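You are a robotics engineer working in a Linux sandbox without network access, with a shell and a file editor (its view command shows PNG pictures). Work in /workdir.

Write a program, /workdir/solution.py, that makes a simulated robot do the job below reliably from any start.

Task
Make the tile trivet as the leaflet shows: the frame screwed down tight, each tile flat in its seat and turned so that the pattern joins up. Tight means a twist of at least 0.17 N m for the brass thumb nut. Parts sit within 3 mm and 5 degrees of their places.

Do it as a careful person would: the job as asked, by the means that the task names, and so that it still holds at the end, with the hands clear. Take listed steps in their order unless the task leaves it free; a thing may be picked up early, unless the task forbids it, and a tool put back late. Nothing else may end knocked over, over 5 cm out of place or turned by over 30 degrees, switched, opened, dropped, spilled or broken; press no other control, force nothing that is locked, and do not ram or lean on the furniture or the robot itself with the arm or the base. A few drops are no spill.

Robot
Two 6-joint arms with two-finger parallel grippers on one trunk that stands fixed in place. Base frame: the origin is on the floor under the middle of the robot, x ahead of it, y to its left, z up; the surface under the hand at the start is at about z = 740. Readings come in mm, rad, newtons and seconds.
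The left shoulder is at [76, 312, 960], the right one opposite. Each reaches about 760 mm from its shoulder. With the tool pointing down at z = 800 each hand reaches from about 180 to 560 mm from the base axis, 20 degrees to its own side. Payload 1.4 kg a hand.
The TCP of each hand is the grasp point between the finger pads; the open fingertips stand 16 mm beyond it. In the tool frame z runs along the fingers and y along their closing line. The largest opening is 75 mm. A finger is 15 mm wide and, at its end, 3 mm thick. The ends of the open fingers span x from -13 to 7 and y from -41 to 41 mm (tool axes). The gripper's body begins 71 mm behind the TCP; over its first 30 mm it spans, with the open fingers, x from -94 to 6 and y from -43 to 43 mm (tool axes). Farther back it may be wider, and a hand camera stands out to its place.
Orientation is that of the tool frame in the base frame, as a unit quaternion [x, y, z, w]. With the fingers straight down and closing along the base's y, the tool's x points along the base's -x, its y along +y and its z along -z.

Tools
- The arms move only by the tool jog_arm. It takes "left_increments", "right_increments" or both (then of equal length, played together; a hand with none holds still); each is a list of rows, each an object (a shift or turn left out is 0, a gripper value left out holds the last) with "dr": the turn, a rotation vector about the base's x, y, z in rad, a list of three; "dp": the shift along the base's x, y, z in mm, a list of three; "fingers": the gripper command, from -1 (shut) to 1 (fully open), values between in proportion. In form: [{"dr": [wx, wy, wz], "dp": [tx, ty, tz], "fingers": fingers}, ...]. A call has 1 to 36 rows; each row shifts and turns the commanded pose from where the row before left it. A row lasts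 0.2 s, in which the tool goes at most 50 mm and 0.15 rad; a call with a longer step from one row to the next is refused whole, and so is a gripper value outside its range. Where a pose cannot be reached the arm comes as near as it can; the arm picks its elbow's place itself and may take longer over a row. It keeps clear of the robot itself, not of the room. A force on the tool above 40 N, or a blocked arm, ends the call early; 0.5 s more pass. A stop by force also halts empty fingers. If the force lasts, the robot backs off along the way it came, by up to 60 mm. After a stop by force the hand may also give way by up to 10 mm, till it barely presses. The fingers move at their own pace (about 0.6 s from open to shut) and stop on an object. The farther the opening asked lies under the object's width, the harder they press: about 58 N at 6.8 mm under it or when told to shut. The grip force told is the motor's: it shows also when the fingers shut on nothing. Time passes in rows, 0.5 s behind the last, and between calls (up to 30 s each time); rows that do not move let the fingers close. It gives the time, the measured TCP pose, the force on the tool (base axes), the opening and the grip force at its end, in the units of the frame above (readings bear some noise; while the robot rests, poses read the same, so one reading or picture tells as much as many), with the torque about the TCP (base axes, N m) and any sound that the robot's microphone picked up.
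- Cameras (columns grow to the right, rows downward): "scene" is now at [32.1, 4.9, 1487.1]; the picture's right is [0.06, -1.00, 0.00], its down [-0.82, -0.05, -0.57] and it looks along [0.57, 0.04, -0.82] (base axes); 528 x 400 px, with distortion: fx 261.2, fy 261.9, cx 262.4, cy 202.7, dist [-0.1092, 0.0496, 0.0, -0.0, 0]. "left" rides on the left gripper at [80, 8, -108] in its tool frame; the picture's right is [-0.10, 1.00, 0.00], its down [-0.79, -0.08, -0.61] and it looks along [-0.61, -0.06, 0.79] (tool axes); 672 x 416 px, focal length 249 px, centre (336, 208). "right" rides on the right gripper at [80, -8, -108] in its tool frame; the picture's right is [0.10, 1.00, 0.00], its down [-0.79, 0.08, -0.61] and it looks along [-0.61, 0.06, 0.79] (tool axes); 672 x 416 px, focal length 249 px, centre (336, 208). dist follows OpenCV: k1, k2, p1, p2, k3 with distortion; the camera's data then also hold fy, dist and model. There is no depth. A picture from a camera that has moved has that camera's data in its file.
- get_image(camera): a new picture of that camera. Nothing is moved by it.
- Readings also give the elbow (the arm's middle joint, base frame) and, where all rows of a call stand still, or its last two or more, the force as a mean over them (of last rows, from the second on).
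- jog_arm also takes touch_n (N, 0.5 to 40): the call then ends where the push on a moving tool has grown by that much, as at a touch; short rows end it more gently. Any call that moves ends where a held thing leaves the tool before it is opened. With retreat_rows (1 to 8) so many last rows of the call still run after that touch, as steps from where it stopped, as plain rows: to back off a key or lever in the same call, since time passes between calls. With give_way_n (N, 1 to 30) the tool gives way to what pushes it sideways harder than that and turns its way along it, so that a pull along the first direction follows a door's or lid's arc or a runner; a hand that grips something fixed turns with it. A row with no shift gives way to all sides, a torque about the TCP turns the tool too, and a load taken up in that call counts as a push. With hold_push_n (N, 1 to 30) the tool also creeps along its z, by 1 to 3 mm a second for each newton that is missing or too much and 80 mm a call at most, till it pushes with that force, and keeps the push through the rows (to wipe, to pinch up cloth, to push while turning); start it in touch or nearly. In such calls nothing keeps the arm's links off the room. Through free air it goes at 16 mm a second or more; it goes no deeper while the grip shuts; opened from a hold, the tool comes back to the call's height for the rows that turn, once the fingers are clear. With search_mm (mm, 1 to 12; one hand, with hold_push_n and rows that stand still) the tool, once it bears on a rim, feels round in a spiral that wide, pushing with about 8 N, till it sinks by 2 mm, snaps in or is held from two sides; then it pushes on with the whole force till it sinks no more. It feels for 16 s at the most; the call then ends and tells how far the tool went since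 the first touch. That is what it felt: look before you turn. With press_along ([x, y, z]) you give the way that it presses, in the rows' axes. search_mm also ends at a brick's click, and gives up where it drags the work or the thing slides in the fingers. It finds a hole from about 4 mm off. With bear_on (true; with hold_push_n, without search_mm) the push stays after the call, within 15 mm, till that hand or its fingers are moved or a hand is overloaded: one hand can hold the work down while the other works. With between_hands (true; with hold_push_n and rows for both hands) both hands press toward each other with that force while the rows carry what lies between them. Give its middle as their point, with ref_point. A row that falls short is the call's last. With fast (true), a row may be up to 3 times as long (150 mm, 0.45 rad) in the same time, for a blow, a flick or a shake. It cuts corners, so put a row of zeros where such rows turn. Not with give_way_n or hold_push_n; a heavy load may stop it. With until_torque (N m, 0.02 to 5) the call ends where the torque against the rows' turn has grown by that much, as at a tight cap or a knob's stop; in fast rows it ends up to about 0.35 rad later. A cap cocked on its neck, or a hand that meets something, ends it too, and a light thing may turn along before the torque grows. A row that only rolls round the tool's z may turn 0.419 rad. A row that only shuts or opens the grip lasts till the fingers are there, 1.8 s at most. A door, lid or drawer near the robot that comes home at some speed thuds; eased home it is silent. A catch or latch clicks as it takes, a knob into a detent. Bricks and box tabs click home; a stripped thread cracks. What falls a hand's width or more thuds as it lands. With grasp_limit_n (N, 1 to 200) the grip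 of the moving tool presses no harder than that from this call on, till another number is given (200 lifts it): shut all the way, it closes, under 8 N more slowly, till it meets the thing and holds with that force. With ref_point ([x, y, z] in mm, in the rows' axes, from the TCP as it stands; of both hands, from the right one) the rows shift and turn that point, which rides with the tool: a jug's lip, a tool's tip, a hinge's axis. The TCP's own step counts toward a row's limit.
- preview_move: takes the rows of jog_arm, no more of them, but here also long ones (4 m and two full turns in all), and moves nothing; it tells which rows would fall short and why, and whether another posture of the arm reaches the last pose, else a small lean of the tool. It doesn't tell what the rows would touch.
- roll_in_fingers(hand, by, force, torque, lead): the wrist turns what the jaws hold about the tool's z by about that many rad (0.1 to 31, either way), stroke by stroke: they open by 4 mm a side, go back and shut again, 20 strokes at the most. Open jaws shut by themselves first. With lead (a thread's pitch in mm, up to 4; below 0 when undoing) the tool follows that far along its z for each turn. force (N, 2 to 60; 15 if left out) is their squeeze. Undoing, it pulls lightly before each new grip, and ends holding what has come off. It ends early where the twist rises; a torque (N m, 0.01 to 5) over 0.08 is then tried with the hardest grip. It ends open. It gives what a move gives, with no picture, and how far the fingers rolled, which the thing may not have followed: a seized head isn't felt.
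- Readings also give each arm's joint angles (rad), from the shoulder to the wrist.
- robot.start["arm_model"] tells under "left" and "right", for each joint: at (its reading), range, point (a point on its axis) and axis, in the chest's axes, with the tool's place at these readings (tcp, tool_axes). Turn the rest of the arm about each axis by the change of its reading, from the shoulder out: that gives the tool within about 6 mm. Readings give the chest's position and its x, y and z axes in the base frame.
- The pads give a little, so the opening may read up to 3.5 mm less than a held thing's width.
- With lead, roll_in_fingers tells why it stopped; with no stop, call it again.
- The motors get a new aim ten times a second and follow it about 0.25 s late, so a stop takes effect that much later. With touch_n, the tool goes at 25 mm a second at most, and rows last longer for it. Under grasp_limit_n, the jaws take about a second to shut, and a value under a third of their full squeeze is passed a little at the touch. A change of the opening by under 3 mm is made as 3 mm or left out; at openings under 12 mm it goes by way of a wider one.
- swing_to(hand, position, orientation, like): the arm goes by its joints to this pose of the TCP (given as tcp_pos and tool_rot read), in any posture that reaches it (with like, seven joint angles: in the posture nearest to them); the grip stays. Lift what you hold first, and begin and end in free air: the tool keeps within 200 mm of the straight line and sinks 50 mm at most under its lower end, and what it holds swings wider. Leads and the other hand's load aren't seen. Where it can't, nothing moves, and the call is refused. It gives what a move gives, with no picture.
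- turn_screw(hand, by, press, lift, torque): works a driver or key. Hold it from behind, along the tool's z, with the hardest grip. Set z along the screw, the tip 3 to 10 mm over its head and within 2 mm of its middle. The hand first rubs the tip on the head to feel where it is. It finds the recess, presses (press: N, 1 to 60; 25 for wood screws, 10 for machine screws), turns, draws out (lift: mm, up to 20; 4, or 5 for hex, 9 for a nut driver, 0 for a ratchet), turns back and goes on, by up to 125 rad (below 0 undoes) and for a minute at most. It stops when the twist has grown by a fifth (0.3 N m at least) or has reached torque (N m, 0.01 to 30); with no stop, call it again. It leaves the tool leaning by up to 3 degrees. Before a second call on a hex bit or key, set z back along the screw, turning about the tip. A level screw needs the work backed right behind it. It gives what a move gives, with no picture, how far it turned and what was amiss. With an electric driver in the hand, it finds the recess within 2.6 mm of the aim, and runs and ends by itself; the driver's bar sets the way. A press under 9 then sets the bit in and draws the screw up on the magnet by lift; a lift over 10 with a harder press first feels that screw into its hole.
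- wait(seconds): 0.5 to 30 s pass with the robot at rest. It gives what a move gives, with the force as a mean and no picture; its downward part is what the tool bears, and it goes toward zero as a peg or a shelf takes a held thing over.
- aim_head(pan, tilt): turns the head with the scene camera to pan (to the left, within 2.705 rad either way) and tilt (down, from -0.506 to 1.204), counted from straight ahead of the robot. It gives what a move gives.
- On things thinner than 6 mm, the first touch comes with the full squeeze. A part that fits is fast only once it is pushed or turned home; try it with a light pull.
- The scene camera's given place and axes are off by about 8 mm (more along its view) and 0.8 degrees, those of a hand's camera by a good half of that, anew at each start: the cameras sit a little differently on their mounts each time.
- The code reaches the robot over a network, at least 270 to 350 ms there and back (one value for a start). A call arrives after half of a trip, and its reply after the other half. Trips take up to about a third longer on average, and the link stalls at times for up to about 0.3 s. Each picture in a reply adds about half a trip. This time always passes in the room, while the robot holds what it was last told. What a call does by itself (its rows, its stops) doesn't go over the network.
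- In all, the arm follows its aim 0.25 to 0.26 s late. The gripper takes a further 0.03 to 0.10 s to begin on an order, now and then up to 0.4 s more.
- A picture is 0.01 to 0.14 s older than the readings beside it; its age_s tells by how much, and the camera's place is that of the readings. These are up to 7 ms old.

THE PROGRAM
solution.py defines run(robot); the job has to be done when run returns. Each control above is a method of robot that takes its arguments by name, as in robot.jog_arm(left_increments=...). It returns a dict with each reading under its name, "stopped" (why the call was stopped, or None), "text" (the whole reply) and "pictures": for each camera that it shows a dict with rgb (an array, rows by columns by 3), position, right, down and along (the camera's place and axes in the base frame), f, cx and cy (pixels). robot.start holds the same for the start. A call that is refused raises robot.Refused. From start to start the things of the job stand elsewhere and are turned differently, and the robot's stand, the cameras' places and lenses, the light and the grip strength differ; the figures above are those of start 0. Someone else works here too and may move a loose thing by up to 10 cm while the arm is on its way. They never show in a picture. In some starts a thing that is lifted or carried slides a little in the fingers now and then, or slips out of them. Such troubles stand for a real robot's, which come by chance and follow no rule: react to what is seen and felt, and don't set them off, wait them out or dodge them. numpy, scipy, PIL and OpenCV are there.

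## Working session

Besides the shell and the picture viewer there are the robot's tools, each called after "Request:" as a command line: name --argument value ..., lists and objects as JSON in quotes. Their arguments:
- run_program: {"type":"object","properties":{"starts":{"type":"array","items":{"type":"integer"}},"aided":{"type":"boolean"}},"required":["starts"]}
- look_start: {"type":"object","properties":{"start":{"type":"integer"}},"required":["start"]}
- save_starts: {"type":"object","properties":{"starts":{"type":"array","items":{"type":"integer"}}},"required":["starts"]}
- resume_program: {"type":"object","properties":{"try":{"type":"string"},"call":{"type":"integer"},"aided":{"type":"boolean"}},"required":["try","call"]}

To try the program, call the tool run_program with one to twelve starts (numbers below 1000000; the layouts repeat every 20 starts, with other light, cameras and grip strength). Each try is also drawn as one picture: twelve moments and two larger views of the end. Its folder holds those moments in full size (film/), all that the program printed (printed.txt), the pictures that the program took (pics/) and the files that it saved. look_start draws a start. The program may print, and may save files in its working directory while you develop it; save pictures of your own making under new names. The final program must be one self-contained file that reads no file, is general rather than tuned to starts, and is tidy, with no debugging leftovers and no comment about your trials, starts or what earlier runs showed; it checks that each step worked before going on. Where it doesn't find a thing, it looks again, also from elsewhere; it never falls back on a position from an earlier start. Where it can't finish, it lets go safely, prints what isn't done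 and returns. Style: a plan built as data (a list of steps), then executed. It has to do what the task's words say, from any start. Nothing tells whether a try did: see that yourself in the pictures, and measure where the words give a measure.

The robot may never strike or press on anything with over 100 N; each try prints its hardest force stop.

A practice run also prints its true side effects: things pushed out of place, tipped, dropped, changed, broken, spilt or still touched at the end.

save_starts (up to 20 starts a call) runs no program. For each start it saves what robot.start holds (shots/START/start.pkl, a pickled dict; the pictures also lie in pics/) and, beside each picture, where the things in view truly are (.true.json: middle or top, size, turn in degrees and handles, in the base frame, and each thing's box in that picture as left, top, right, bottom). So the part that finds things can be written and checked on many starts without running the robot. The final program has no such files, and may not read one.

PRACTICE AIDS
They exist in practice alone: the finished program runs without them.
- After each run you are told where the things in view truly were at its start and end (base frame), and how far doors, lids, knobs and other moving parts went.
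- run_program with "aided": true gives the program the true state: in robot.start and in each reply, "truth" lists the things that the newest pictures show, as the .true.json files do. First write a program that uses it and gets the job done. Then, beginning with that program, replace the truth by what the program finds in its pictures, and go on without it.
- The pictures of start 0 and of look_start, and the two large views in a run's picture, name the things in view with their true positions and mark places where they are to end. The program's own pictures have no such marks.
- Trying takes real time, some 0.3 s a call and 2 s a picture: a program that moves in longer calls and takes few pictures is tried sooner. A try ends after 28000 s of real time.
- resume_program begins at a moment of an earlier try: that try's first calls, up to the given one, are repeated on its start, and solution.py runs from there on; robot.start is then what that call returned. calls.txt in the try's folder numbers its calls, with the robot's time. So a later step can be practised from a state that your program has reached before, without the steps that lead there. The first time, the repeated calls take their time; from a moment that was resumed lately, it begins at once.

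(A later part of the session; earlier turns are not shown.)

```bash
cd /workdir; cat src/i_eyes.py
```

```text
# ---------------------------------------------------------------- keeping track of the bench

PARTS_LOW, PARTS_HIGH = np.array([190.0, -700.0]), np.array([790.0, 680.0])  # where loose parts are looked for
MAT_FACES = box(MAT_X, MAT_Y, (TABLE_Z - BOARD_Z, MAT_Z - BOARD_Z), MAT)
LEAST_SCORE = {MIDDLE_TILE: 0.2, EDGE_TILE: 0.2, CORNER_TILE: 0.3, LIGHT_RAIL: 0.3, DARK_RAIL: 0.3, NUT: 0.2}
SIDE_REST = 82 * DEG  # the tilt of a nut that has fallen over


def apart(a, b):
    return norm(a[:2, 3] - b[:2, 3])


def overlap(a, b):
    """Whether two parts are too close to lie side by side, seen from above."""
    def spine(part):
        reach = (part.kind.size[0] - part.kind.size[1]) / 2
        return apply(part.T, np.outer(np.linspace(-reach, reach, 19), [1, 0, 0]))[:, :2]

    nearest = np.linalg.norm(spine(a)[:, None] - spine(b), axis=2).min()
    return nearest < 0.42 * (a.kind.size[1] + b.kind.size[1])


def clash(new, known):
    """Whether something that looks like a part is rather a known part, seen again or mistaken."""
    if not overlap(new, known):
        return False
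    if not (new.astray or known.astray):
        return True
    if new.kind in RAILS and known.kind in RAILS:
        return abs(wrap(yaw_of(new.T) - yaw_of(known.T), np.pi)) < 8 * DEG
    if new.kind is NUT:
        return known.kind not in RAILS
    return known.kind in TILES and apart(new.T, known.T) < 12


def best_fit(fits, enough=0.75):
    """The first of the fits that is good enough; a later one has to be clearly better to count."""
    best = None
    for found in fits:
        if best is None or found.agree > best.agree + 0.04:
            best = found
        if best.agree >= enough:
            break
    return best


class Bench:
    """What is known of the base and the parts, and the looking that keeps it up to date."""

    def __init__(self, robot):
        self.robot = robot
        self.hands = [Hand(robot, name) for name in SIDE]
        self.board, self.scene_camera = None, None
        self.parts, self.surveyed = [], False
        self.mistaken = []  # parts that a close look did not confirm

    def loose(self, kind=None):
        return [part for part in self.parts if not part.seat and kind in (None, part.kind)]

    def fitted(self, without=None):
        return [part for part in self.parts if part.seat and part is not without]

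    def obstacles(self, *without):
        return Obstacles(fixture_boxes(self.board) + [part_box(part) for part in self.parts if part not in without])

    def give_room(self, hand):
        for other in self.hands:
            if other is not hand:
                other.park()

    # ------------------------------------------------------------ from above

    def scene_view(self):
        self.give_room(None)
        return make_view(self.robot.get_image(camera="scene")["pictures"]["scene"])

    def find_board(self):
        """Finds the base from above; its known height then corrects the place of the scene camera."""
        for pan, tilt in (None, None), (0, 0.95), (0.3, 1.05), (-0.3, 1.05):
            if pan is not None:
                self.robot.aim_head(pan=pan, tilt=tilt)
            view = self.scene_view()
            score, T = spot(view, view.camera, BOARD, BOARD_Z, PARTS_LOW, PARTS_HIGH, 1)[0]
            if score > 0.4:
                break
        else:
            raise Trouble("the base is not to be seen")
        expected = inv(view.camera) @ T
        found = fit(view, expected, BOARD.faces + MAT_FACES, prior_in(expected, (9, 9, 9), (0.8, 0.8, 3)), COARSE, background=WOOD)
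        log("board", score, T[:3, 3], found.agree, (view.camera @ found.T)[:3, 3])  # DEV
        seen = view.camera @ found.T
        self.board = pose((*seen[:2, 3], BOARD_Z)) @ turn(z=yaw_of(seen))
        self.scene_camera = self.board @ inv(found.T)
        self.hands[0].parking = self.board[1, 3] + WALL_Y - 110

    def follow_board(self, view):
        """Takes note if the base has slid over the table with its mat."""
        expected = inv(view.camera) @ self.board
        faces = self.assembly() + MAT_FACES
        found = fit(view, expected, faces, prior_in(expected, (15, 15, 0.1), (0.02, 0.02, 3)), COARSE, background=WOOD)
        change = view.camera @ found.T @ inv(self.board)
        log("  board moved", show(gap(view.camera @ found.T, self.board)), round(found.agree, 2))  # DEV
        if found.agree > 0.5 and apart(change @ self.board, self.board) > 5:
            self.board = change @ self.board
            for part in self.fitted():
                part.T = change @ part.T

    def add_parts(self, view, before):
        """Adds the likeliest of the missing parts in a picture; before is what was believed of them."""
        eye = view.camera[:3, 3]
        for kind, least in LEAST_SCORE.items():
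            missing = kind.count - sum(part.kind is kind for part in self.parts)
            if not missing:
                continue
            top, ranked = MAT_Z + kind.size[2] + 7 * (kind in RAILS) - 2, []
            for score, T in spot(view, view.camera, kind, top, PARTS_LOW, PARTS_HIGH, 30):
                flat = self.lying_flat(kind, T)
                flat[:2, 3] += (T[:2, 3] - eye[:2]) * (T[2, 3] - flat[2, 3]) / (eye[2] - top)
                part = Part(kind, flat)
                former = min((old for old in before if old.kind is kind), key=lambda old: apart(old.T, flat), default=None)
                if former and apart(former.T, flat) < (150 if former.astray else 25):
                    part.failures, part.astray = former.failures, former.astray
                doubts = sum(old.kind is kind and apart(old.T, flat) < 15 for old in self.mistaken)
                if score > least and apply(inv(self.board), flat[:3, 3])[0] < MAT_X[1] + 5:
                    ranked.append((score * 0.5 ** doubts * (0.8 if any(overlap(part, other) for other in self.parts) else 1), part))
            for score, part in sorted(ranked, key=lambda pair: -pair[0]):
                if missing and not any(clash(part, other) for other in self.parts):
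                    self.parts.append(part)
                    missing -= 1
                    log("  found", kind.name, round(score, 2), part.T[:3, 3], round(yaw_of(part.T) / DEG), "astray" * part.astray)  # DEV

    def survey(self):
        """Looks over the table for the parts that are not fitted yet, and for missing ones with the hands too."""
        if self.surveyed:
            return
        view, before = self.scene_view(), self.loose()
        view.camera = self.scene_camera
        self.follow_board(view)
        self.parts = self.fitted()
        self.add_parts(view, before)
        for hand, aside in itertools.product(self.hands, (100, 400)):
            if len(self.parts) < len(SEATS):
                tip = (400, SIDE[hand.name] * aside, 900)
                self.give_room(hand)
                hand.travel(hand_pose(tip, bearing(hand.name, tip) / 2, 10 * DEG), FULL_OPENING)
                self.add_parts(hand.look(), before)
        self.surveyed = True

    # ------------------------------------------------------------ from close by

    def calibrate(self, hand):
        """Shows a hand's camera the base from several sides and learns the arm's errors from that."""
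        self.give_room(hand)
        hand.find_mount()
        mount, toward = hand.mount, bearing(hand.name, self.board[:3, 3])
        for swing, lean, back in ((0, 20, 150), (0, 12, 70), (50, 22, 70), (45, 42, 60), (0, 42, 40), (-45, 42, 60), (-50, 22, 70)):
            azimuth = toward + swing * DEG
            for away in range(back - 60, 200, 20):
                tip = apply(pose(self.board[:3, 3]) @ turn(z=toward), (-away, 0, 50 + back / 2))
                goal = hand_pose(tip + [10 * np.cos(azimuth), 10 * np.sin(azimuth), 0], azimuth, lean * DEG)
                if hand.margin(goal) > 0.12:
                    break
            hand.travel(goal)
            view = hand.look()
            guess = search(view, inv(hand.tool @ mount) @ self.board, BOARD.faces, 64, 4, np.array([-4, 0, 4]) * DEG)
            found = fit(view, guess, BOARD.faces, loose_prior(20, 4), ((4, 5), (2, 6), (2, 4)) + FINE)
            log("cal", hand.name, swing, lean, round(found.agree, 2), found.count, show(gap(hand.tool @ mount @ found.T, self.board)))  # DEV
            if found.agree > 0.7:
                hand.sightings.append((hand.q, found))
                mount = hand.calibrate(self.board)
        log("calibration", hand.calibration * np.r_[np.full(8, 1000), 1, 1, 1], show(gap(mount, hand.mount)))  # DEV
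        if len(hand.sightings) < 4:
            raise Trouble(f"the {hand.name} camera does not show the base clearly")
        hand.mount = mount

    def assembly(self, without=None):
        """The faces of the base with the rails and tiles on it."""
        parts = [part for part in self.fitted(without) if part.kind is not NUT]
        return BOARD.faces + [face for part in parts for face in placed(inv(self.board) @ part.T, part.kind.faces)]

    def board_for(self, hand):
        return self.board if hand.board is None else hand.board

    def see_board(self, hand, view, loose=(), without=None):
        """The base's pose as this hand sees it now; loose are (pose, faces) pairs that lie in front of it."""
        expected, guess = inv(view.camera) @ self.board, inv(view.camera) @ self.board_for(hand)
        faces = self.assembly(without)
        nuts = [(inv(self.board) @ part.T, NUT.faces) for part in self.fitted(without) if part.kind is NUT]

        def fitted_from(start, prior, passes):
            return fit(view, start, faces, prior, passes, loose, [(start @ T, shape) for T, shape in nuts], expected=expected, lowest=-2.5)

        found = fitted_from(guess, loose_prior(3, 0.5), COARSE)
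        if found.agree < 0.55:
            log("  board again", round(found.agree, 2))  # DEV
            again = fitted_from(search(view, expected, faces, 24, 2), loose_prior(5, 1), ((4, 4),) + COARSE)
            found = max(found, again, key=lambda f: f.agree)
        trace(hand, view, "board", found)  # DEV
        if found.agree < 0.45:
            raise Trouble("the base is not where it was")
        hand.board = view.camera @ found.T
        return hand.board

    def see_part(self, hand, view, part, T, mm, degrees, passes=COARSE, shifted=False, depth=np.inf, shadowed=False):
        """Fits a part that is expected at T, so exactly along and about its axes, and in its distance.

        Shifted, it may be some way off; shadowed, a tile's lower edges are left out.
        """
        kind, guess, board = part.kind, inv(view.camera) @ T, inv(view.camera) @ self.board_for(hand)
        others = [(board, BOARD.faces + MAT_FACES)]
        others += [(board @ inv(self.board) @ other.T, other.kind.faces) for other in self.fitted(part)]
        start = guess
        if shifted:
            spins = (0,) if kind is NUT else np.array([-1, 0, 1]) * (2 if kind in RAILS else 9) * DEG
            start = search(view, guess, kind.faces, 30, 2, spins)
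        ray = np.r_[guess[:3, 3], 0, 0, 0] / norm(guess[:3, 3])
        prior = prior_in(guess, mm, degrees) + np.outer(ray, ray) / depth ** 2
        return fit(view, start, kind.faces, prior, passes, others, background=WOOD, expected=guess,
                   lowest=-3.5 if shadowed and kind in TILES else -np.inf)

    def see_held(self, hand, view, anew=False):
        """Measures how the held part lies in the fingers; a small part's distance is only doubted once it has shifted."""
        part, T = hand.held, hand.tool @ hand.hold
        sway = np.array([0.1, 0.1, 0.01] if part.kind is NUT else [1, 1, 1])
        found, steady = None, False
        if not anew and part.kind not in RAILS:
            found = self.see_part(hand, view, part, T, (1, 1, 1), 0.7 * sway, FINE, depth=0.02, shadowed=True)
            change = gap(view.camera @ found.T, T)
            steady = found.agree > 0.3 and norm(change[:3]) < 0.8 and norm(change[3:]) < 1.5 * DEG
        if not steady or found.agree < 0.5:
            trials = (1.5, 2, FINE, False), (4, 6, COARSE, False), (6, 10, COARSE, True)
            free = best_fit(self.see_part(hand, view, part, T, [mm] * 3, degrees * sway, passes, shifted, shadowed=not anew)
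                            for mm, degrees, passes, shifted in trials)
            log("  held anew" if anew else "  held free", round(free.agree, 2), found and round(found.agree, 2), show(gap(hand.mount @ free.T, hand.hold))) if found or anew else 0  # DEV
            if not steady or free.agree > found.agree + 0.1:
                found, steady = free, False
        trace(hand, view, "held", found)  # DEV
        if not steady and (found.agree < 0.45 or abs((hand.mount @ found.T)[1, 3] - hand.hold[1, 3]) > 5):
            raise Trouble(f"the {part.kind.name} is not to be seen in the fingers")
        hand.hold = hand.mount @ found.T

    def level_under(self, points):
        """The height of the table, the mat, the rack or the trivet at these points."""
        x, y, _ = apply(inv(self.board), points).T
        level = np.where((MAT_X[0] < x) & (x < MAT_X[1]) & (MAT_Y[0] < y) & (y < MAT_Y[1]), MAT_Z, TABLE_Z)
        for low, high in BATTENS_X:
            level[(low < x) & (x < high) & (BATTENS_Y[0] < y) & (y < BATTENS_Y[1])] = BATTEN_TOP
        level[np.maximum(abs(x), abs(y)) < BOARD_HALF] = BOARD_Z
        for part in self.fitted():
            half = np.array(part.kind.size) / 2
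            inside = (np.abs(apply(inv(part.T), points)[:, :2]) < half[:2]).all(1)
            level[inside] = np.maximum(level[inside], part.T[2, 3] + half[2])
        return level

    def resting(self, kind, T):
        """A loose part's pose, raised or lowered to where it touches what is under it."""
        points = apply(T, surface_of(kind))
        return shift(z=(self.level_under(points) - points[:, 2]).max()) @ T

    def lying_flat(self, kind, T):
        """The pose of a part at about T if it lies flat."""
        flat = pose(T[:3, 3]) @ turn(z=yaw_of(T))
        if kind in RAILS:
            return self.resting(kind, flat)
        return shift(z=self.level_under(T[None, :3, 3])[0] + kind.size[2] / 2 - T[2, 3]) @ flat

    def see_lying(self, hand, view, part, T):
        """Fits a loose part near T: as it was believed to lie or flat, if that explains the picture, else any way."""
        kind, flat = part.kind, self.lying_flat(part.kind, T)
        sway = np.array([0.1, 0.1, 0.01] if kind is NUT else [1, 0.4, 1] if kind in RAILS else [1, 1, 1])

        def tried(start, ways=(False, True), level=False):
            mm, degrees = ((8, 8, 2.5), sway * (0.7, 0.7, 8)) if level else ((8, 8, 4), sway * 8)
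            if on_side(start):
                mm, degrees = (3, 8, 8), (8, 1, 0.1)
            return (self.see_part(hand, view, part, start, mm, degrees, shifted=shifted) for shifted in ways)

        def toppled(azimuth, angle):
            return self.resting(kind, pose(T[:3, 3]) @ turn(z=azimuth) @ turn(y=-angle))

        believed = toppled(np.arctan2(-T[1, 2], -T[0, 2]), SIDE_REST) if on_side(T) else T
        trials = [tried(believed)] if tilt_of(T) > 3 * DEG or part.astray else []
        found = best_fit(itertools.chain(*trials, tried(flat, level=True), tried(flat)), 0.88)
        if found.agree > 0.85 or not (part.astray or kind is NUT):
            return found
        if kind is NUT:
            odd = [toppled(azimuth, SIDE_REST) for azimuth in np.arange(16) * np.pi / 8] + [toppled(0, np.pi)]
        else:
            odd = [self.resting(kind, flat @ turn(*(np.array(way) * sway * 16 * DEG)))
                   for way in ((0, 0, 0), (1, 0, 0), (-1, 0, 0), (0, 1, 0), (0, -1, 0))]
        other = max((found for start in odd for found in tried(start, (True,))), key=lambda f: f.agree)
        log("  odd", round(found.agree, 2), round(other.agree, 2), round(tilt_of(view.camera @ other.T) / DEG))  # DEV
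        return other if other.agree > found.agree + 0.08 else found

    def inspect(self, hand, part):
        """Looks at a loose part from close by, and round about if it is not there."""
        view, kind = hand.look(), part.kind
        found = self.see_lying(hand, view, part, part.T)
        if found.agree < 0.62:
            log("  part again", round(found.agree, 2))  # DEV
            middle = part.T[:3, 3]
            others = [other for other in self.parts if other is not part and (other.kind is kind or kind is NUT)]
            for score, T in spot(view, view.camera, kind, middle[2] + kind.size[2] / 2, middle[:2] - 170, middle[:2] + 170, 5):
                if score > 0.15 and not any(clash(Part(kind, T, astray=part.astray), other) for other in others):
                    found = best_fit((found, self.see_lying(hand, view, part, T)), 1)
        trace(hand, view, "part", found)  # DEV
        if found.agree < 0.55:
            self.mistaken.append(Part(kind, part.T))
            raise Lost(f"the {kind.name} is not where it was")
        part.T = min(twins(kind, view.camera @ found.T), key=lambda T: norm(gap(T, part.T)[3:]))
```

```bash
cd /workdir; sed -n 1,260p src/j_work.py
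```

```text
# ---------------------------------------------------------------- picking up and putting down

HOVER = 45.0
FREE_TABLE = [(x, y) for x in (330, 290) for y in range(-420, 421, 60)]  # where parts may be set down


def tip_tolerance(mm, up):
    return tolerance(np.eye(4), (mm, mm, up), (2.5, 2.5, 2))


class Handler(Bench):
    """Carries parts about."""

    def __init__(self, robot):
        super().__init__(robot)
        self.shunned = collections.Counter()  # added cost of (hand, grip) pairs that have failed

    def in_the_way(self, part):
        """Everything but the table and this part."""
        return Obstacles([part_box(other) for other in self.parts if other is not part] + fixture_boxes(self.board)[1:])

    def stops(self, part, around=(330, 0)):
        """The options for setting a part down on the free table, near a point and turned every way."""
        kind, others, obstacles = part.kind, self.in_the_way(part), self.obstacles(part)
        turns = [turn(z=angle) for angle in np.arange(0, kind.period - 1e-6, np.pi / 4)]
        if tilt_of(part.T) > 45 * DEG:
            turns += [turn(z=angle) @ turn(y=-tilt) for angle in np.arange(8) * np.pi / 4 for tilt in (SIDE_REST, 100 * DEG)]
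        found, spots = [], 0
        for point in sorted(FREE_TABLE, key=lambda point: norm(np.subtract(point, around))):
            places = [self.resting(kind, shift(*point) @ T) for T in turns]
            points = [apply(T, surface_of(kind)) for T in places]
            places = [T for T, p in zip(places, points) if others.distances(p).min() > 28 and p[:, 0].min() > 230]
            found += [options(self.hands, kind, T, obstacles) for T in places]
            spots += bool(places)
            if spots == 4:
                break
        return found

    def ways_to_take(self, part, obstacles=None):
        T = part.T if part.astray else self.resting(part.kind, part.T)
        ways = options(self.hands, part.kind, T, obstacles or self.obstacles(part))
        ways.cost += [[self.shunned[hand, grip] for grip in grips_for(part.kind)] for hand in self.hands]
        return ways

    def approach(self, part, choose):
        """Brings a hand over a part for the move that choose finds for it, choosing anew after a close look."""
        move = choose(part)
        for _ in range(4):
            if move.hand is None:
                raise Trouble(f"no hand can take the {part.kind.name}")
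            hand, planned = move.hand, move.start @ move.grip.tool
            log("TAKE", part.kind.name, describe(move))  # DEV
            self.give_room(hand)
            hand.travel(shift(z=HOVER) @ planned, move.grip.opening)
            self.inspect(hand, part)
            move = choose(part)
            if move.hand is hand:
                change = gap(move.start @ move.grip.tool, planned)
                if norm(change[:3]) < 30 and norm(change[3:]) < 50 * DEG:
                    return move
        raise Trouble(f"the {part.kind.name} keeps being somewhere else")

    def take(self, part, move):
        """Lowers the open fingers round a part, looking as they go, grips it and sees how it is held."""
        hand, grip, above = move.hand, move.grip, part.kind.size[2] + 2
        log("  with", describe(move), show(gap(part.T, np.eye(4))), truth_near(part.T))  # DEV
        part.T = pose(part.T[:3, 3], move.start[:3, :3])
        hand.reach(shift(z=above + 1) @ part.T @ grip.tool, grip.opening)
        for height, mm, up in ((above - 1, 2.5, 3), (0, 2, 0.7), (0, 2, 0.7), (0, 2, 0.8), (0, 2.5, 1)):
            before = part.T
            self.inspect(hand, part)
            if norm(gap(part.T, before)[:3]) > 12 or norm(gap(part.T, before)[3:]) > 30 * DEG:
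                raise Trouble(f"the {part.kind.name} has been moved")
            goal, weight = shift(z=height) @ part.T @ grip.tool, tip_tolerance(mm, up)
            log("  tip off", show(gap(hand.tool @ pose(TIP), goal @ pose(TIP))))  # DEV
            if hand.miss(goal, pose(TIP), weight) < 1:
                if not height:
                    break
                goal = part.T @ grip.tool
            if norm(gap(goal, hand.tool)[:3]) > 7:
                hand.reach(goal, step=6)
            else:
                hand.settle(goal, weight, tries=2)
        hand.set_fingers(0, rows=4)
        log("  closed", hand.opening, hand.reply[hand.name + "_finger_force"])  # DEV
        if hand.opening < min(grip.width, part.kind.size[1]) - 7:
            raise Trouble(f"the fingers missed the {part.kind.name}")
        hand.held, hand.hold = part, inv(hand.tool) @ part.T
        hand.hold[1, 3] = inv(grip.tool)[1, 3]
        hand.reach(shift(z=16) @ hand.tool, step=6)
        self.see_held(hand, hand.look(), anew=True)
        log("  hold off", show(gap(hand.hold, inv(grip.tool))), hand.opening)  # DEV

    def let_go(self, hand, room):
        """Opens by so much beyond the part and lifts the fingers off it."""
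        part = hand.held
        hand.send([hand.q])
        part.T, part.astray, hand.held = hand.tool @ hand.hold, False, None
        hand.set_fingers(min(hand.opening + 2 + room, FULL_OPENING), rows=4)
        hand.reach(shift(z=25) @ hand.tool, step=7)

    def set_down(self, hand, place):
        hand.travel(shift(z=8) @ place @ inv(hand.hold))
        self.see_held(hand, hand.look())
        hand.reach(shift(z=-1) @ place @ inv(hand.hold), step=4)
        self.let_go(hand, 10)

    def put_aside(self, hand):
        """Lays what a hand holds on the free table, as level as the hand can."""
        others, up = self.in_the_way(hand.held), hand.hold[:3, 2]
        lean = np.clip(np.arctan2(-up[0], -up[2]), -20 * DEG, 44 * DEG)

        def worth(tool):
            points = apply(tool @ hand.hold, surface_of(hand.held.kind))
            room = min(others.distances(points).min(), 3 * others.clearance(tool, hand.opening + 12), points[:, 0].min() - 200, 35)
            return room - 3 * reach_cost(hand, tool) - apart(tool, hand.tool) / 50

        tools = [hand_pose((*point, SAFE_Z), bearing(hand.name, point) + swing * DEG, lean)
                 for point in FREE_TABLE for swing in (0, -45, 45, -90, 90)]
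        tool = max((shift(z=TABLE_Z - 1 - hand.lowest(T)) @ T for T in tools), key=worth)
        log("ASIDE", hand.held.kind.name, tool[:3, 3])  # DEV
        hand.travel(shift(z=12) @ tool)
        hand.reach(tool, step=4)
        self.let_go(hand, 10)

    def fetch(self, part):
        """Brings a part forward to the free table."""
        def choose(part):
            here = self.ways_to_take(part)
            return min((best_move(self.hands, part.kind, here, stop) for stop in stops), key=lambda move: move.cost, default=Move(np.inf))

        stops = self.stops(part, (330, 240 * np.sign(part.T[1, 3])))
        move = self.approach(part, choose)
        self.take(part, move)
        self.set_down(move.hand, move.end)

    def fetch_from_behind(self):
        """Brings forward the parts that no hand could take once the trivet has grown in front of them."""
        self.survey()
        trivet = [part_box(Part(seat.kind, self.board @ seat.T, seat)) for seat in SEATS]
        later = Obstacles(fixture_boxes(self.board) + trivet)
        for part in self.loose():
            if part.kind not in RAILS and cheapest(part.kind, self.ways_to_take(part, later)) > 11:
                if cheapest(part.kind, self.ways_to_take(part)) < cheapest(part.kind, self.ways_to_take(part, later)) - 1:
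                    self.fetch(part)

    def clear_way(self, parts):
        """Fetches another part that keeps the hands from all of these."""
        for part, other in sorted(itertools.product(parts, self.loose()), key=lambda pair: apart(pair[0].T, pair[1].T)):
            if other is not part and apart(part.T, other.T) < 200 and np.isfinite(cheapest(other.kind, self.ways_to_take(other))):
                if np.isfinite(cheapest(part.kind, self.ways_to_take(part, self.obstacles(part, other)))):
                    return self.fetch(other)
        raise Trouble(f"no hand can take a {parts[0].kind.name}")

    def free_hands(self):
        """Whatever has happened: lays down what is held, lets go of what is gripped, and lifts the hands."""
        self.surveyed = False
        for hand in self.hands:
            hand.send([hand.q] * 3)
            if hand.held and hand.opening < 8:
                log("DROPPED", hand.held.kind.name, hand.tool[:3, 3])  # DEV
                hand.held.T, hand.held.astray, hand.held = hand.tool @ hand.hold, True, None
            if hand.lowest(hand.tool) < SAFE_Z - 5:
                if not hand.held:
                    hand.set_fingers(min(hand.opening + 10, FULL_OPENING))
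                hand.reach(hand.raised(hand.tool), step=7)
            hand.take_command()
            if hand.held:
                self.put_aside(hand)


# ---------------------------------------------------------------- fitting parts


def seat_tolerance(kind, place, mm, up):
    along, across = np.broadcast_to(mm, 2)
    if kind in RAILS:
        return tolerance(place, (along, across, up), (4, 0.7, along * 0.5))
    return tolerance(place, (along, across, up), (1.8, 1.8, 30 if kind is NUT else 1.0))


def bearing_points(kind, at):
    """Where a part bears on its seat, given its pose in the seat's frame; they lie at height 0 when it sits."""
    points = [(-STUD, 0, 0), (STUD, 0, 0)] if kind in RAILS else [(0, 0, 0)] if kind is NUT else np.c_[SIGNS, np.zeros(4)] * 25
    down = np.array([0, 0, kind.size[2] / 2])
    return apply(at, points - down) + down


def height_over(kind, at):
    return bearing_points(kind, at)[:, 2].max()


def sits(seat, at):
    """Whether a part is in its seat, given its pose in the seat's frame; a tile on a rib is tilted by 3 degrees."""
    if seat.kind is NUT:
        return norm(at[:2, 3]) < 3.5 and at[2, 3] < seat.stop + 3.5
    low = height_over(seat.kind, at) if seat.kind in RAILS else at[2, 3]
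    return norm(at[:2, 3]) < 3 and abs(yaw_of(at)) < 3 * DEG and low < 1.7 and tilt_of(at) < 1.8 * DEG


class Fitter(Handler):
    """Brings parts into their seats, watching part and base in the same picture."""

    def sight(self, hand, place):
        """Where the place (in the base's frame) is now, and the held part's pose in the place's frame."""
        view = hand.look()
        self.see_held(hand, view)
        T = self.see_board(hand, view, [(inv(hand.mount) @ hand.hold, hand.held.kind.faces)]) @ place
        log("  at", show(gap(inv(T) @ hand.tool @ hand.hold, np.eye(4))), "hold", show(gap(hand.hold, np.eye(4))[:3]), hand.q[2].round(2))  # DEV
        return T, inv(T) @ hand.tool @ hand.hold

    def line_up(self, hand, place, aim, mm, done=lambda at: False, tries=14):
        """Nudges the held part onto the arc along which the shoulder alone lowers it to the aim."""
        for count in range(tries + 1):
            T, at = self.sight(hand, place)
            fall = hand.fall(hand.hold)
            shear = np.eye(6) - np.outer(fall - np.eye(6)[2], np.eye(6)[2])
            goal = moved(T @ inv(place) @ aim, fall * 2.7) @ inv(hand.hold)
            weight = seat_tolerance(hand.held.kind, T, mm, 1.8) @ shear
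            log("     miss", (weight @ gap(goal @ hand.hold, hand.tool @ hand.hold)).round(1))  # DEV
            if done(at) or hand.miss(goal, hand.hold, weight) < 1 + 0.06 * count or count == tries:
                return at
            room = self.obstacles(hand.held).clearance(self.board @ inv(hand.board) @ goal, hand.opening)
            if hand.margin(goal) < -0.03 or room < -3:
                raise Trouble(f"the {hand.held.kind.name} has turned in the fingers")
            if np.abs(hand.joints_for(goal) - hand.q).max() > 0.07:
                hand.reach(goal, step=6)
            else:
                hand.nudge(hand.best_step(goal, hand.hold, weight))

    def pass_gate(self, hand, place, aim, mm):
        """Lowers the held part through a narrow place, swaying it where it bears on the rim."""
        kind = hand.held.kind
        level = height_over(kind, inv(place) @ aim)

        def through(at):
            return height_over(kind, at) < level - 2.2 and apart(place @ at, aim) < 5

        for _ in range(3):
            at = self.line_up(hand, place, aim, mm, through)
            if through(at):
                return
            hand.sink(height_over(kind, at) - level + (6 if kind is NUT else 4.5))
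            for sway in (2, 4, 0):
                _, at = self.sight(hand, place)
                if through(at):
                    return
                if not sway or apart(place @ at, aim) > 3.5:
                    break
                log("  wiggle")  # DEV
                hand.wiggle(1.5, sway)
            log("  not in")  # DEV
            hand.sink(-7)
        raise Trouble(f"the {kind.name} does not go in")

    def bottom_out(self, hand, place, height):
        """Brings a part that is guided already down to a height over its seat, as far as it will go."""
        for sway in (0, 0, 2, 3):
            T, at = self.sight(hand, place)
```

```bash
cd /workdir; sed -n 260,500p src/j_work.py; cat src/k_run.py devlib.py build.py hdr.py
```

```text
            T, at = self.sight(hand, place)
            left = height_over(hand.held.kind, at) - height
            if left < 1.3:
                return
            if sway:
                hand.wiggle(1.5, sway)
            elif left > 4:
                hand.reach(T @ shift(z=height - 1) @ inv(hand.hold), step=4)
            else:
                hand.sink(left + 1.5)

    def lay(self, hand, place, drop):
        """Moves a tile out against the frame, which guides it, and lowers it between the ribs."""
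        outward = np.sign(place[:2, 3].round())
        if outward.any():
            height = drop if outward.all() else max(drop, 5.5)
            hand.reach(hand.board @ shift(*(1.6 * outward), height) @ place @ inv(hand.hold), step=4)
        if not outward.all():
            room = np.abs(place[:2, :2].T) @ np.where(outward, 2.0, 0.5)
            at = self.line_up(hand, place, shift(*(0.3 * outward), max(drop, RIB_HEIGHT)) @ place, room, tries=6)
            hand.sink(height_over(hand.held.kind, at) - drop + 1)

    def insert(self, hand, seat, place, grip):
        part, kind = hand.held, seat.kind
        entry = seat.gates[0].over(place) if seat.gates else shift(z=RIB_HEIGHT) @ place
        tip, _ = min(tipped(kind), key=lambda way: way[1] + reach_cost(hand, self.board @ entry @ way[0] @ inv(hand.hold)))
        drop = 0 if kind is NUT else min(7.0, drop_height(self.obstacles(part), self.board @ place @ inv(hand.hold), grip))
        log("INSERT", seat.name, "drop", drop, "slant", tilt_of(tip) / DEG)  # DEV
        hand.travel(self.board @ shift(z=9) @ entry @ tip @ inv(hand.hold))
        for gate in seat.gates:
            if gate.height > drop + 1.5:
                self.pass_gate(hand, place, gate.over(place) @ tip, gate.room)
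        if kind in TILES:
            self.lay(hand, place, drop)
        elif tilt_of(tip) < 7 * DEG:
            self.bottom_out(hand, place, max(drop, seat.stop))
        self.let_go(hand, 5)
        self.confirm(hand, part, seat, place)

    def see_seated(self, hand, view, part, place, height):
        """The pose of a part in the frame of a place on the base, where it is expected at a height."""
        kind, expected = part.kind, shift(z=height) @ place
        board = self.see_board(hand, view, [(inv(view.camera) @ self.board_for(hand) @ expected, kind.faces)], part)
        if kind is NUT:
            trials = [(expected, (0.5, 0.5, 2.5), (0.3, 0.3, 0.01))]
        else:
            slants = [shift(z=4) @ turn(x=x * DEG, y=y * DEG / (4 if kind in RAILS else 1)) for x, y in ((10, 0), (-10, 0), (0, 10), (0, -10))]
            trials = [(expected, (0.8, 0.8, 2), (3, 3, 1))] + [(expected @ slant, (3, 3, 3), (5, 5, 3)) for slant in slants]
        found = best_fit(self.see_part(hand, view, part, board @ T, mm, degrees, shadowed=True) for T, mm, degrees in trials)
        trace(hand, view, "seated", found)  # DEV
        at = inv(board @ place) @ view.camera @ found.T
        log("  seated", show(gap(at, np.eye(4))), "height", round(height_over(kind, at), 1), round(found.agree, 2), truth_near(board @ place))  # DEV
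        return at, found.agree

    def pressing_pose(self, part, point):
        """The hand and the pose, as upright as may be, that put the shut fingertips on a point of a part."""
        obstacles = self.obstacles(part)

        def cost(way):
            hand, tool = way
            crowding = max(0.0, 3 - obstacles.clearance(shift(z=2) @ tool, 8))
            return reach_cost(hand, tool) + 2.5 * tilt_of(tool @ FINGERS_DOWN) + crowding + apart(tool, hand.tool) / 400

        return min(((hand, hand_pose(point, bearing(hand.name, point) + swing * DEG, lean * DEG))
                    for hand in self.hands for swing in (0, -25, 25) for lean in (8, 16, 24, 33, 40, 46)), key=cost)

    def rub(self, part, spot):
        """Bears on a spot of a part that hangs in its seat and circles, so that it slips in; gives the hand."""
        hand, tool = self.pressing_pose(part, apply(part.T, spot))
        log("RUB", hand.name, "lean", round(tilt_of(tool @ FINGERS_DOWN) / DEG))  # DEV
        self.give_room(hand)
        hand.travel(shift(z=14) @ tool, 0)
        view = hand.look()
        tool = self.see_board(hand, view, [(inv(view.camera) @ part.T, part.kind.faces)], part) @ inv(self.board) @ tool
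        angles = np.linspace(0, 4 * np.pi, 21)
        rounds = [(r * np.cos(a), r * np.sin(a), -6) for a, r in zip(angles, np.minimum(6, 5 * np.minimum(angles, angles[::-1])))]
        hand.follow([hand.joints_for(shift(*point) @ tool) for point in [(0, 0, 8), (0, 0, 3), (0, 0, -2)] + rounds])
        log("  rubbed", show(gap(hand.tool, tool)), hand.reply[hand.name + "_contact_force"])  # DEV
        hand.reach(shift(z=28) @ tool, step=7)
        return hand

    def confirm(self, hand, part, seat, place):
        """Checks that a part sits in its seat, and rubs it in where it hangs."""
        part.seat, part.astray = None, True
        for rubs_left in (3, 2, 1, 0):
            at, agree = self.see_seated(hand, hand.look(), part, place, seat.stop)
            if agree < 0.4:
                raise Lost(f"the {seat.name} is not in its seat")
            if sits(seat, at):
                part.T = self.board @ place @ shift(*np.clip(at[:2, 3], -0.5, 0.5), seat.stop) @ turn(z=yaw_of(at))
                part.seat, part.astray = seat, False
                return
            part.T = self.board @ place @ at
            if part.kind is NUT or not rubs_left:
                raise Trouble(f"the {seat.name} does not sit in its seat")
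            higher_end = -62 * np.sign(at[2, 0]) * (-1) ** rubs_left if part.kind in RAILS else 0
            hand = self.rub(part, (higher_end, 0, part.kind.size[2] / 2))

    def revisit(self, part, seat):
        """Goes to look at a part that seems to be in its seat."""
        place = min(twins(seat.kind, seat.T), key=lambda T: norm(gap(self.board @ T, part.T)[3:]))
        hand, tool = self.pressing_pose(part, apply(self.board @ place, (0, 0, seat.kind.size[2] / 2)))
        self.give_room(hand)
        hand.travel(shift(z=28) @ tool, FULL_OPENING)
        self.confirm(hand, part, seat, place)

    def part_in(self, seat):
        return next((part for part in self.parts if part.seat is seat), None)

    def carry(self, seat):
        """Takes the handiest loose part a step on toward a seat: into it, or to the table for another grip."""
        kind, goal = seat.kind, self.board @ seat.T
        if not self.loose(kind):
            raise Lost(f"no {kind.name} is to be seen")
        for part in self.loose(kind):
            turned = 0 if kind is NUT else abs(wrap(yaw_of(part.T) - yaw_of(goal), kind.period))
            if part.astray and part.failures < 2 and apart(part.T, goal) < 12 and turned < 15 * DEG:
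                part.failures += 1
                return self.revisit(part, seat)
        there = options(self.hands, kind, goal, self.obstacles(*(part for part in self.loose(kind) if part.astray)), seated=True)
        known_stops = functools.cache(lambda part, toppled: self.stops(part))

        def choose(part):
            return first_move(self.hands, kind, self.ways_to_take(part), there, lambda: known_stops(part, tilt_of(part.T) > 45 * DEG))

        costs = {part: choose(part).cost + 2 * part.failures - 50 * part.astray for part in self.loose(kind)}
        part = min(costs, key=costs.get)
        if not np.isfinite(costs[part]):
            return self.clear_way(self.loose(kind))
        part.failures += 1
        move = self.approach(part, choose)
        self.shunned[move.hand, move.grip] += 1
        self.take(part, move)
        if move.final:
            self.insert(move.hand, seat, inv(self.board) @ move.end, move.grip)
        else:
            self.set_down(move.hand, move.end)
        self.shunned[move.hand, move.grip] -= 1
        part.failures = 0

    def install(self, seat):
        for _ in range(6):
            if self.part_in(seat):
                return
            self.survey()
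            self.carry(seat)
        if not self.part_in(seat):
            raise Trouble(f"no way was found to bring a {seat.kind.name} to its seat")

    def review(self):
        """Looks at all the tiles once more, and goes to any that does not seem to lie flat."""
        for seat in TILE_SEATS:
            self.install(seat)
        hand = min(self.hands, key=lambda hand: apart(hand.tool, self.board))
        toward = bearing(hand.name, self.board[:3, 3])
        self.give_room(hand)
        hand.travel(hand_pose(apply(pose(self.board[:3, 3]) @ turn(z=toward), (0, 0, 85)), toward, 22 * DEG), FULL_OPENING)
        view, doubtful = hand.look(), []
        for seat in TILE_SEATS:
            at, agree = self.see_seated(hand, view, self.part_in(seat), seat.T, 0)
            if agree < 0.5 or not sits(seat, at):
                doubtful.append(seat)
        for seat in doubtful:
            self.revisit(self.part_in(seat), seat)


# ---------------------------------------------------------------- screwing

NUT_OPENING = 42.0
THREAD_PITCH = 1.0
FEELING_TURN = 18 * DEG
TIGHT = 0.2  # N m beyond the friction of the arm and the thread


class Assembler(Fitter):
    """Also screws the nuts down."""

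    def nut_height(self, hand, part):
        """How far a nut stands above the frame: reckoned from its turns, and corrected by a look."""
        place = self.board @ part.seat.T
        height = part.T[2, 3] - place[2, 3]
        at, agree = self.see_seated(hand, hand.look(), part, part.seat.T, height)
        if agree < 0.25:
            part.seat, part.astray = None, True
            raise Lost("a thumb nut is not on its stud")
        part.T = shift(z=height + 0.6 * agree * (at[2, 3] - height)) @ place
        return part.T[2, 3] - place[2, 3]

    def stroke(self, hand, axis, angle, idle):
        """Grips a nut and turns it, first a short way to feel its twist; gives that, and the angle made."""
        hand.set_fingers(0, rows=1)
        start = hand.tool
        felt = hand.twist(axis, start, 0, -FEELING_TURN)
        twist = felt - min(np.median(idle or [0.1]), 0.15)
        idle.append(felt)
        log("  felt", round(felt, 2), round(twist, 2), hand.reply[hand.name + "_contact_force"], hand.opening)  # DEV
        if twist < TIGHT:
            with contextlib.suppress(Stopped):
                end = hand.twist(axis, start, -FEELING_TURN, angle, until_torque=float(np.clip(TIGHT + 0.03 - twist, 0.12, 0.22)))
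                log("     end", round(end, 2))  # DEV
        hand.send([hand.q])
        return twist, angle / 2 + wrap(yaw_of(hand.tool @ inv(start)) - angle / 2)

    def tighten(self, seat):
        """Screws a nut down stroke by stroke, till it stands on the frame and its twist is felt twice."""
        self.install(seat)
        part = self.part_in(seat)
        hand, tool = screwing_grip(self.hands, self.board @ seat.T)
        back, fore = stroke_ends(hand, self.board @ seat.T, tool)
        middle, idle, tight = inv(self.board @ seat.T) @ tool, [], 0
        log("TIGHTEN", seat.name, hand.name, round(back / DEG), round(fore / DEG), "lean", round(tilt_of(tool @ FINGERS_DOWN) / DEG))  # DEV

        def grip_at(angle):
            return self.board_for(hand) @ inv(self.board) @ pose(part.T[:3, 3], (self.board @ seat.T)[:3, :3]) @ turn(z=angle) @ middle

        self.give_room(hand)
        hand.travel(shift(z=16) @ grip_at(back), NUT_OPENING)
        self.nut_height(hand, part)
        hand.reach(grip_at(back), step=6)
        for _ in range(int(12 * 2 * np.pi / (back - fore)) + 6):
            height = self.nut_height(hand, part)
            hand.settle(grip_at(back), tip_tolerance(2.5, 1.8), tries=3)
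            if hand.miss(grip_at(back), pose(TIP), tip_tolerance(3.5, 2.8)) > 1.2:
                log("  unsettled", show(gap(hand.tool @ pose(TIP), grip_at(back) @ pose(TIP))))  # DEV
                continue
            twist, turned = self.stroke(hand, hand.board @ seat.T, fore - back, idle)
            log("  turned", round(turned / DEG), "height", round(height, 1))  # DEV
            tight = tight + 1 if twist >= TIGHT and height < 1.5 else 0
            part.T = shift(z=THREAD_PITCH * turned / (2 * np.pi)) @ part.T
            hand.set_fingers(NUT_OPENING, rows=2)
            if tight == 2:
                break
            hand.follow([hand.joints_for(grip_at(angle)) for angle in eased(back + turned, back, 0.125)])
            hand.command += 0.6 * (hand.q - hand.command)
        hand.reach(shift(z=22) @ hand.tool, step=7)
        hand.take_command()
        if tight < 2:
            raise Trouble(f"the {seat.name} does not come tight")

# ---------------------------------------------------------------- the plan

ATTEMPTS = 6


@dataclass
class Step:
    words: str
    action: object
    arguments: tuple = ()


def make_plan(job):
    """The leaflet's steps in their order, after getting to know the bench."""
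    plan = [Step("raise the hands", job.free_hands), Step("find the base", job.find_board)]
    plan += [Step(f"calibrate the {hand.name} hand", job.calibrate, (hand,)) for hand in job.hands]
    plan += [Step("fetch what lies behind the base", job.fetch_from_behind)]
    plan += [Step(f"put on the {seat.name}", job.install, (seat,)) for seat in RAIL_SEATS]
    for seat in NUT_SEATS:
        plan += [Step(f"put on the {seat.name}", job.install, (seat,)), Step(f"tighten the {seat.name}", job.tighten, (seat,))]
    plan += [Step(f"lay the {seat.name}", job.install, (seat,)) for seat in TILE_SEATS]
    return plan + [Step("check that the tiles lie flat", job.review)]


def carry_out(job, step):
    """Does a step, starting it afresh with free hands where it goes wrong; tells whether it is done."""
    for attempt in range(ATTEMPTS):
        try:
            if attempt:
                job.free_hands()
            step.action(*step.arguments)
            checkpoint(job, step.words)  # DEV
            return True
        except (Trouble, job.robot.Refused, np.linalg.LinAlgError, cv2.error) as trouble:
            log("TROUBLE", step.words, ":", trouble, "" if isinstance(trouble, Trouble) else traceback.format_exc())  # DEV
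            print(f"Could not {step.words}: {trouble}.")
    return False


def execute(job, plan):
    done = len(list(itertools.takewhile(lambda step: carry_out(job, step), plan)))
    last_steps = [Step("let go", job.free_hands), Step("take the hands away", job.give_room, (None,))]
    left = plan[done:] + [step for step in last_steps if not carry_out(job, step)]
    print("Not done: " + "; ".join(step.words for step in left) + "." if left else "The trivet is made.")


def run(robot):
    job = Assembler(robot)
    execute(job, make_plan(job))

import pickle, time, traceback
np.set_printoptions(precision=1,suppress=True,linewidth=200)
class Rec:
    """dev only: records calls"""
    me=None
    def __init__(s,r): s.r=r; s.start=r.start; s.Refused=r.Refused; s.calls=[]; s.t=0; s.n=0; s.truth=r.start.get('truth'); s.lines=[]; s.traces=[]; s.moves=[]; Rec.me=s
    def __getattr__(s,name):
        def f(**k):
            try: o=getattr(s.r,name)(**k)
            except s.Refused as e: s.calls.append((name,k,str(e))); log('REFUSED',name,str(e)[:200]); raise
            s.n+=1; s.t=o.get('time_s',s.t)
            if o.get('pictures') and 'truth' in o: s.truth=o['truth']
            if o.get('stopped'): log('STOPPED',o['stopped'])
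            c=dict(o)
            if o.get('pictures'): c['pictures']={n:{a:b for a,b in p.items() if a!='rgb'} for n,p in o['pictures'].items()}
            s.calls.append((name,k,c))
            return o
        return f
    def save(s):
        open('log.txt','w').write('\n'.join(s.lines)+'\n')
        st=dict(s.start); st['pictures']={n:{a:b for a,b in p.items() if a!='rgb'} for n,p in st['pictures'].items()}
        pickle.dump(dict(start=st,calls=s.calls,traces=s.traces,moves=s.moves),open('rec.pkl','wb'))
def log(*a):
    r=Rec.me
    if r: r.lines.append(f'{r.n:4d} {r.t:5.0f} '+' '.join(str(x) for x in a))
def show(d):
    d=np.array(d,float); d[3:]/=DEG
    return '['+' '.join(f'{x:.1f}' for x in d[:3])+(' | '+' '.join(f'{x:.1f}' for x in d[3:]) if len(d)>3 else '')+']'
def trace(hand,view,what,f):
    r=Rec.me
    if r: r.traces.append(dict(n=r.n,hand=hand.name,what=what,T=f.T,cov=f.cov,agree=f.agree,px=None if f.points is None else view.project(apply(f.T,f.points)).astype(np.float16),hits=f.hits,q=hand.q,camera=view.camera,mount=hand.mount,opening=hand.opening))
    if f.agree<.6: log('  weak',what,round(f.agree,2),f.count)
def describe(m):
    if m.hand is None: return 'NONE'
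    t=m.grip.tool; side=np.arcsin(t[2,1])/DEG; lean=np.arctan2(-t[2,0],-t[2,2])/DEG
    return f"{m.hand.name} lean{lean:.0f} side{side:.0f} az{yaw_of(m.start@t@FINGERS_DOWN)/DEG:.0f} tip{apply(t,TIP)}"+(' rough' if m.grip.rough else '')+(' final' if m.final else f' to {m.end[:2,3]}')+f" cost{m.cost:.1f}"
_send=Arm.send
def _logged(self,c,*a,**k):
    q0=self.q.copy(); e=self.boost.copy(); _send(self,c,*a,**k)
    if Rec.me: Rec.me.moves.append((Rec.me.n,self.name,q0,np.array(c),self.q.copy(),e))
Arm.send=_logged
_run=run
def run(robot):
    r=Rec(robot); t0=time.process_time()
    try: (globals().get('experiment') or _run)(r)
    except Exception: log(traceback.format_exc()); print(traceback.format_exc()[-700:])
    finally: log('cpu',round(time.process_time()-t0)); r.save(); print('calls',r.n,'time',r.t,'cpu',round(time.process_time()-t0))
KINDS={k.name:k for k in (LIGHT_RAIL,DARK_RAIL,NUT)+TILES}
def checkpoint(job,tag=''):
    r=Rec.me; log('CHECKPOINT',r.n,tag)
    st=dict(board=job.board,scene_camera=job.scene_camera,parts=[(p.kind.name,p.T,p.seat.name if p.seat else None,p.failures,p.astray) for p in job.parts],
      hands=[dict({k:v for k,v in vars(h).items() if k not in('robot','reply','held','sightings')},held=job.parts.index(h.held) if h.held else None) for h in job.hands])
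    pickle.dump(st,open(f'state{r.n}.pkl','wb'))
def restore(job):
    import base64
    st=pickle.loads(base64.b64decode(STATE)); seats={s.name:s for s in SEATS}
    job.board,job.scene_camera=st['board'],st['scene_camera']
    job.parts=[Part(KINDS[k],T,seats.get(s),*f) for k,T,s,*f in st['parts']]; job.surveyed=True
    for h,d in zip(job.hands,st['hands']):
        vars(h).update(d); h.held=None if d['held'] is None else job.parts[d['held']]
def resumed(cls,robot):
    full=dict(FIRST); full.update({k:v for k,v in robot.start.items() if k!='pictures'}); robot.start=full
    for p in full['pictures'].values(): p['rgb']=np.zeros((4,4,3))
    job=cls(robot); restore(job); return job
def truth_near(T):
    r=Rec.me
    if not r or not r.truth or not any('base' not in t['name'] and 'board' not in t['name'] for t in r.truth): return ''
    t=min((t for t in r.truth if 'base' not in t['name'] and 'board' not in t['name']),key=lambda t:norm(np.array(t['centre'])-T[:3,3]+[8,8,0]))
    return f"true {t['name'][:6]} {t['centre']} yaw{t['yaw']} tilt{t['tilt']}"
import sys,glob
# build.py final | dev [experiment.py]
src=''.join(('\n' if i else '')+open(f).read() for i,f in enumerate(sorted(glob.glob('src/*.py'))))
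if sys.argv[1]=='final': src=''.join(l for l in src.splitlines(True) if not l.rstrip().endswith('# DEV'))
else: src+=''.join(open(f).read() for f in sys.argv[2:])+open('devlib.py').read()
import os
if os.environ.get('RESUME'):
    import base64,pickle
    d,n=os.environ['RESUME'].split(':'); d=glob.glob('runs/'+d)[0]
    first=pickle.load(open(d+'/rec.pkl','rb'))['start']
    src+='import base64\nSTATE=%r\nFIRST=pickle.loads(base64.b64decode(%r))\n'%(base64.b64encode(open(f'{d}/state{n}.pkl','rb').read()),base64.b64encode(pickle.dumps(first)))
compile(src,'solution.py','exec'); open('solution.py','w').write(src); print(len(src.splitlines()),'lines')
import glob as _g
for _f in sorted(_g.glob('/workdir/src/*.py')): exec(compile(open(_f).read(),_f,'exec'))
import pickle,json,sys
np.set_printoptions(precision=2,suppress=True,linewidth=170)
exec(compile(open('/workdir/devlib.py').read(),'/workdir/devlib.py','exec'))
```

```bash
cd /workdir; python3 - <<'E'
import json,pickle,glob
print(glob.glob('shots/0/pics/*'))
t=json.load(open(glob.glob('shots/11/pics/*scene*.true.json')[0]))
print(type(t)); 
for x in (t if isinstance(t,list) else t.get('things',t))[:30]: print(x)
s=pickle.load(open('shots/0/start.pkl','rb'))
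print(s.keys()); print({k:(v if k!='rgb' else v.shape) for k,v in s['pictures']['scene'].items()})
print({k:(v if k!='rgb' else v.shape) for k,v in s['pictures']['left'].items()})
E
cat ed.py; cat e2.py | head -40
```

```text
['shots/0/pics/000_scene.png', 'shots/0/pics/000_left.json', 'shots/0/pics/000_left.png', 'shots/0/pics/000_scene.json', 'shots/0/pics/000_scene.true.json', 'shots/0/pics/000_right.true.json', 'shots/0/pics/000_right.png', 'shots/0/pics/000_left.true.json', 'shots/0/pics/000_right.json']
<class 'dict'>
{'name': 'light frame rail', 'centre': [533.0, -193.0, 760.0], 'size': [206.0, 24.0, 11.0], 'yaw': 0.0, 'tilt': 0, 'foot_top_z': [755.0, 766.0], 'box': [311, 150, 326, 204]}
{'name': 'light frame rail', 'centre': [533.0, -305.0, 760.0], 'size': [206.0, 24.0, 11.0], 'yaw': 0.0, 'tilt': 0, 'foot_top_z': [755.0, 766.0], 'box': [343, 150, 362, 204]}
{'name': 'dark frame rail', 'centre': [533.0, -249.0, 760.0], 'size': [206.0, 24.0, 11.0], 'yaw': 0.0, 'tilt': 0, 'foot_top_z': [755.0, 766.0], 'box': [327, 149, 345, 204]}
{'name': 'dark frame rail', 'centre': [533.0, -361.0, 760.0], 'size': [206.0, 24.0, 11.0], 'yaw': 0.0, 'tilt': 0, 'foot_top_z': [755.0, 766.0], 'box': [360, 149, 381, 204]}
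{'name': 'middle tile', 'centre': [431.0, 136.0, 754.0], 'size': [50.0, 50.0, 12.0], 'yaw': 153.0, 'tilt': 0, 'foot_top_z': [748.0, 760.0], 'box': [200, 195, 223, 217]}
{'name': 'edge tile', 'centre': [457.0, 394.0, 754.0], 'size': [50.0, 50.0, 12.0], 'yaw': 170.0, 'tilt': 0, 'foot_top_z': [748.0, 760.0], 'box': [118, 190, 140, 208]}
{'name': 'edge tile', 'centre': [530.0, 244.0, 754.0], 'size': [50.0, 50.0, 12.0], 'yaw': -93.0, 'tilt': 0, 'foot_top_z': [748.0, 760.0], 'box': [170, 171, 189, 186]}
{'name': 'edge tile', 'centre': [540.0, 129.0, 754.0], 'size': [50.0, 50.0, 12.0], 'yaw': 80.0, 'tilt': 0, 'foot_top_z': [748.0, 760.0], 'box': [207, 167, 226, 184]}
{'name': 'edge tile', 'centre': [677.0, 252.0, 754.0], 'size': [50.0, 50.0, 12.0], 'yaw': 145.0, 'tilt': 0, 'foot_top_z': [748.0, 760.0], 'box': [173, 134, 193, 152]}
{'name': 'corner tile', 'centre': [317.0, 335.0, 746.0], 'size': [50.0, 50.0, 12.0], 'yaw': 71.0, 'tilt': 0, 'foot_top_z': [740.0, 752.0], 'box': [127, 232, 152, 254]}
{'name': 'corner tile', 'centre': [404.0, 238.0, 752.0], 'size': [50.0, 50.0, 12.0], 'yaw': -10.0, 'tilt': 13, 'foot_top_z': [740.0, 764.0], 'box': [166, 204, 187, 224]}
{'name': 'corner tile', 'centre': [612.0, 158.0, 754.0], 'size': [50.0, 50.0, 12.0], 'yaw': -94.0, 'tilt': 0, 'foot_top_z': [748.0, 760.0], 'box': [200, 150, 218, 164]}
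{'name': 'corner tile', 'centre': [607.0, 377.0, 754.0], 'size': [50.0, 50.0, 12.0], 'yaw': 81.0, 'tilt': 0, 'foot_top_z': [748.0, 760.0], 'box': [134, 151, 154, 167]}
{'name': 'brass thumb nut', 'centre': [443.0, -518.0, 748.0], 'size': [24.0, 23.0, 16.0], 'yaw': 163.0, 'tilt': 0, 'foot_top_z': [740.0, 756.0], 'box': [418, 197, 427, 205]}
{'name': 'brass thumb nut', 'centre': [395.0, -400.0, 751.0], 'size': [24.0, 23.0, 16.0], 'yaw': -82.0, 'tilt': 82, 'foot_top_z': [734.0, 769.0], 'box': [385, 211, 395, 220]}
{'name': 'brass thumb nut', 'centre': [535.0, -484.0, 751.0], 'size': [24.0, 23.0, 16.0], 'yaw': 81.0, 'tilt': 82, 'foot_top_z': [738.0, 764.0], 'box': [401, 173, 408, 181]}
dict_keys(['stopped', 'text', 'time_s', 'left_tcp_pos', 'left_tool_rot', 'left_contact_force', 'left_wrist_torque', 'left_opening', 'left_finger_force', 'left_joint angles', 'left_elbow', 'right_tcp_pos', 'right_tool_rot', 'right_contact_force', 'right_wrist_torque', 'right_opening', 'right_finger_force', 'right_joint angles', 'right_elbow', 'chest position', 'chest axes', 'head pan, tilt', 'pictures', 'arm_model'])
{'position': array([  32.1,    4.9, 1487.1]), 'right': array([ 0.0632, -0.998 ,  0.    ]), 'down': array([-0.8169, -0.0517, -0.5744]), 'along': array([ 0.5733,  0.0363, -0.8185]), 'f': 261.2, 'cx': 262.4, 'cy': 202.7, 'fy': 261.9, 'dist': array([-0.1092,  0.0496,  0.    , -0.    ,  0.    ]), 'model': 'radial', 'age_s': 0.12, 'rgb': (400, 528, 3)}
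{'position': array([ 170.6,  486.1, 1099.5]), 'right': array([ 0.0835,  0.9965, -0.0063]), 'down': array([ 0.7942, -0.0626,  0.6045]), 'along': array([ 0.6019, -0.0555, -0.7967]), 'f': 249.4, 'cx': 336.0, 'cy': 208.0, 'age_s': 0.124, 'rgb': (416, 672, 3)}
def sub(p,*pairs):
    p='/workdir/src/'+p; s=open(p).read()
    for a,b in zip(pairs[::2],pairs[1::2]):
        assert s.count(a)==1,(p,a,s.count(a))
        s=s.replace(a,b)
    open(p,'w').write(s)
def between(p,a,b,new):
    p='/workdir/src/'+p; s=open(p).read(); i=s.index(a); j=s.index(b,i) if b else len(s)
    open(p,'w').write(s[:i]+new+s[j:])

def experiment(robot):
    job=resumed(Fitter,robot)
    for seat in TILE_SEATS:
        try: job.install(seat); checkpoint(job,seat.name)
        except Trouble as e:
            log('TROUBLE',e)
            for h in job.hands:
                if h.held:
                    h.reach(shift(z=30)@h.tool); job.set_down(h,pose((*job.free_spots(h.held,(330,0))[0],746))@turn(z=yaw_of(h.tool@h.hold)))
    job.scene_view()
```

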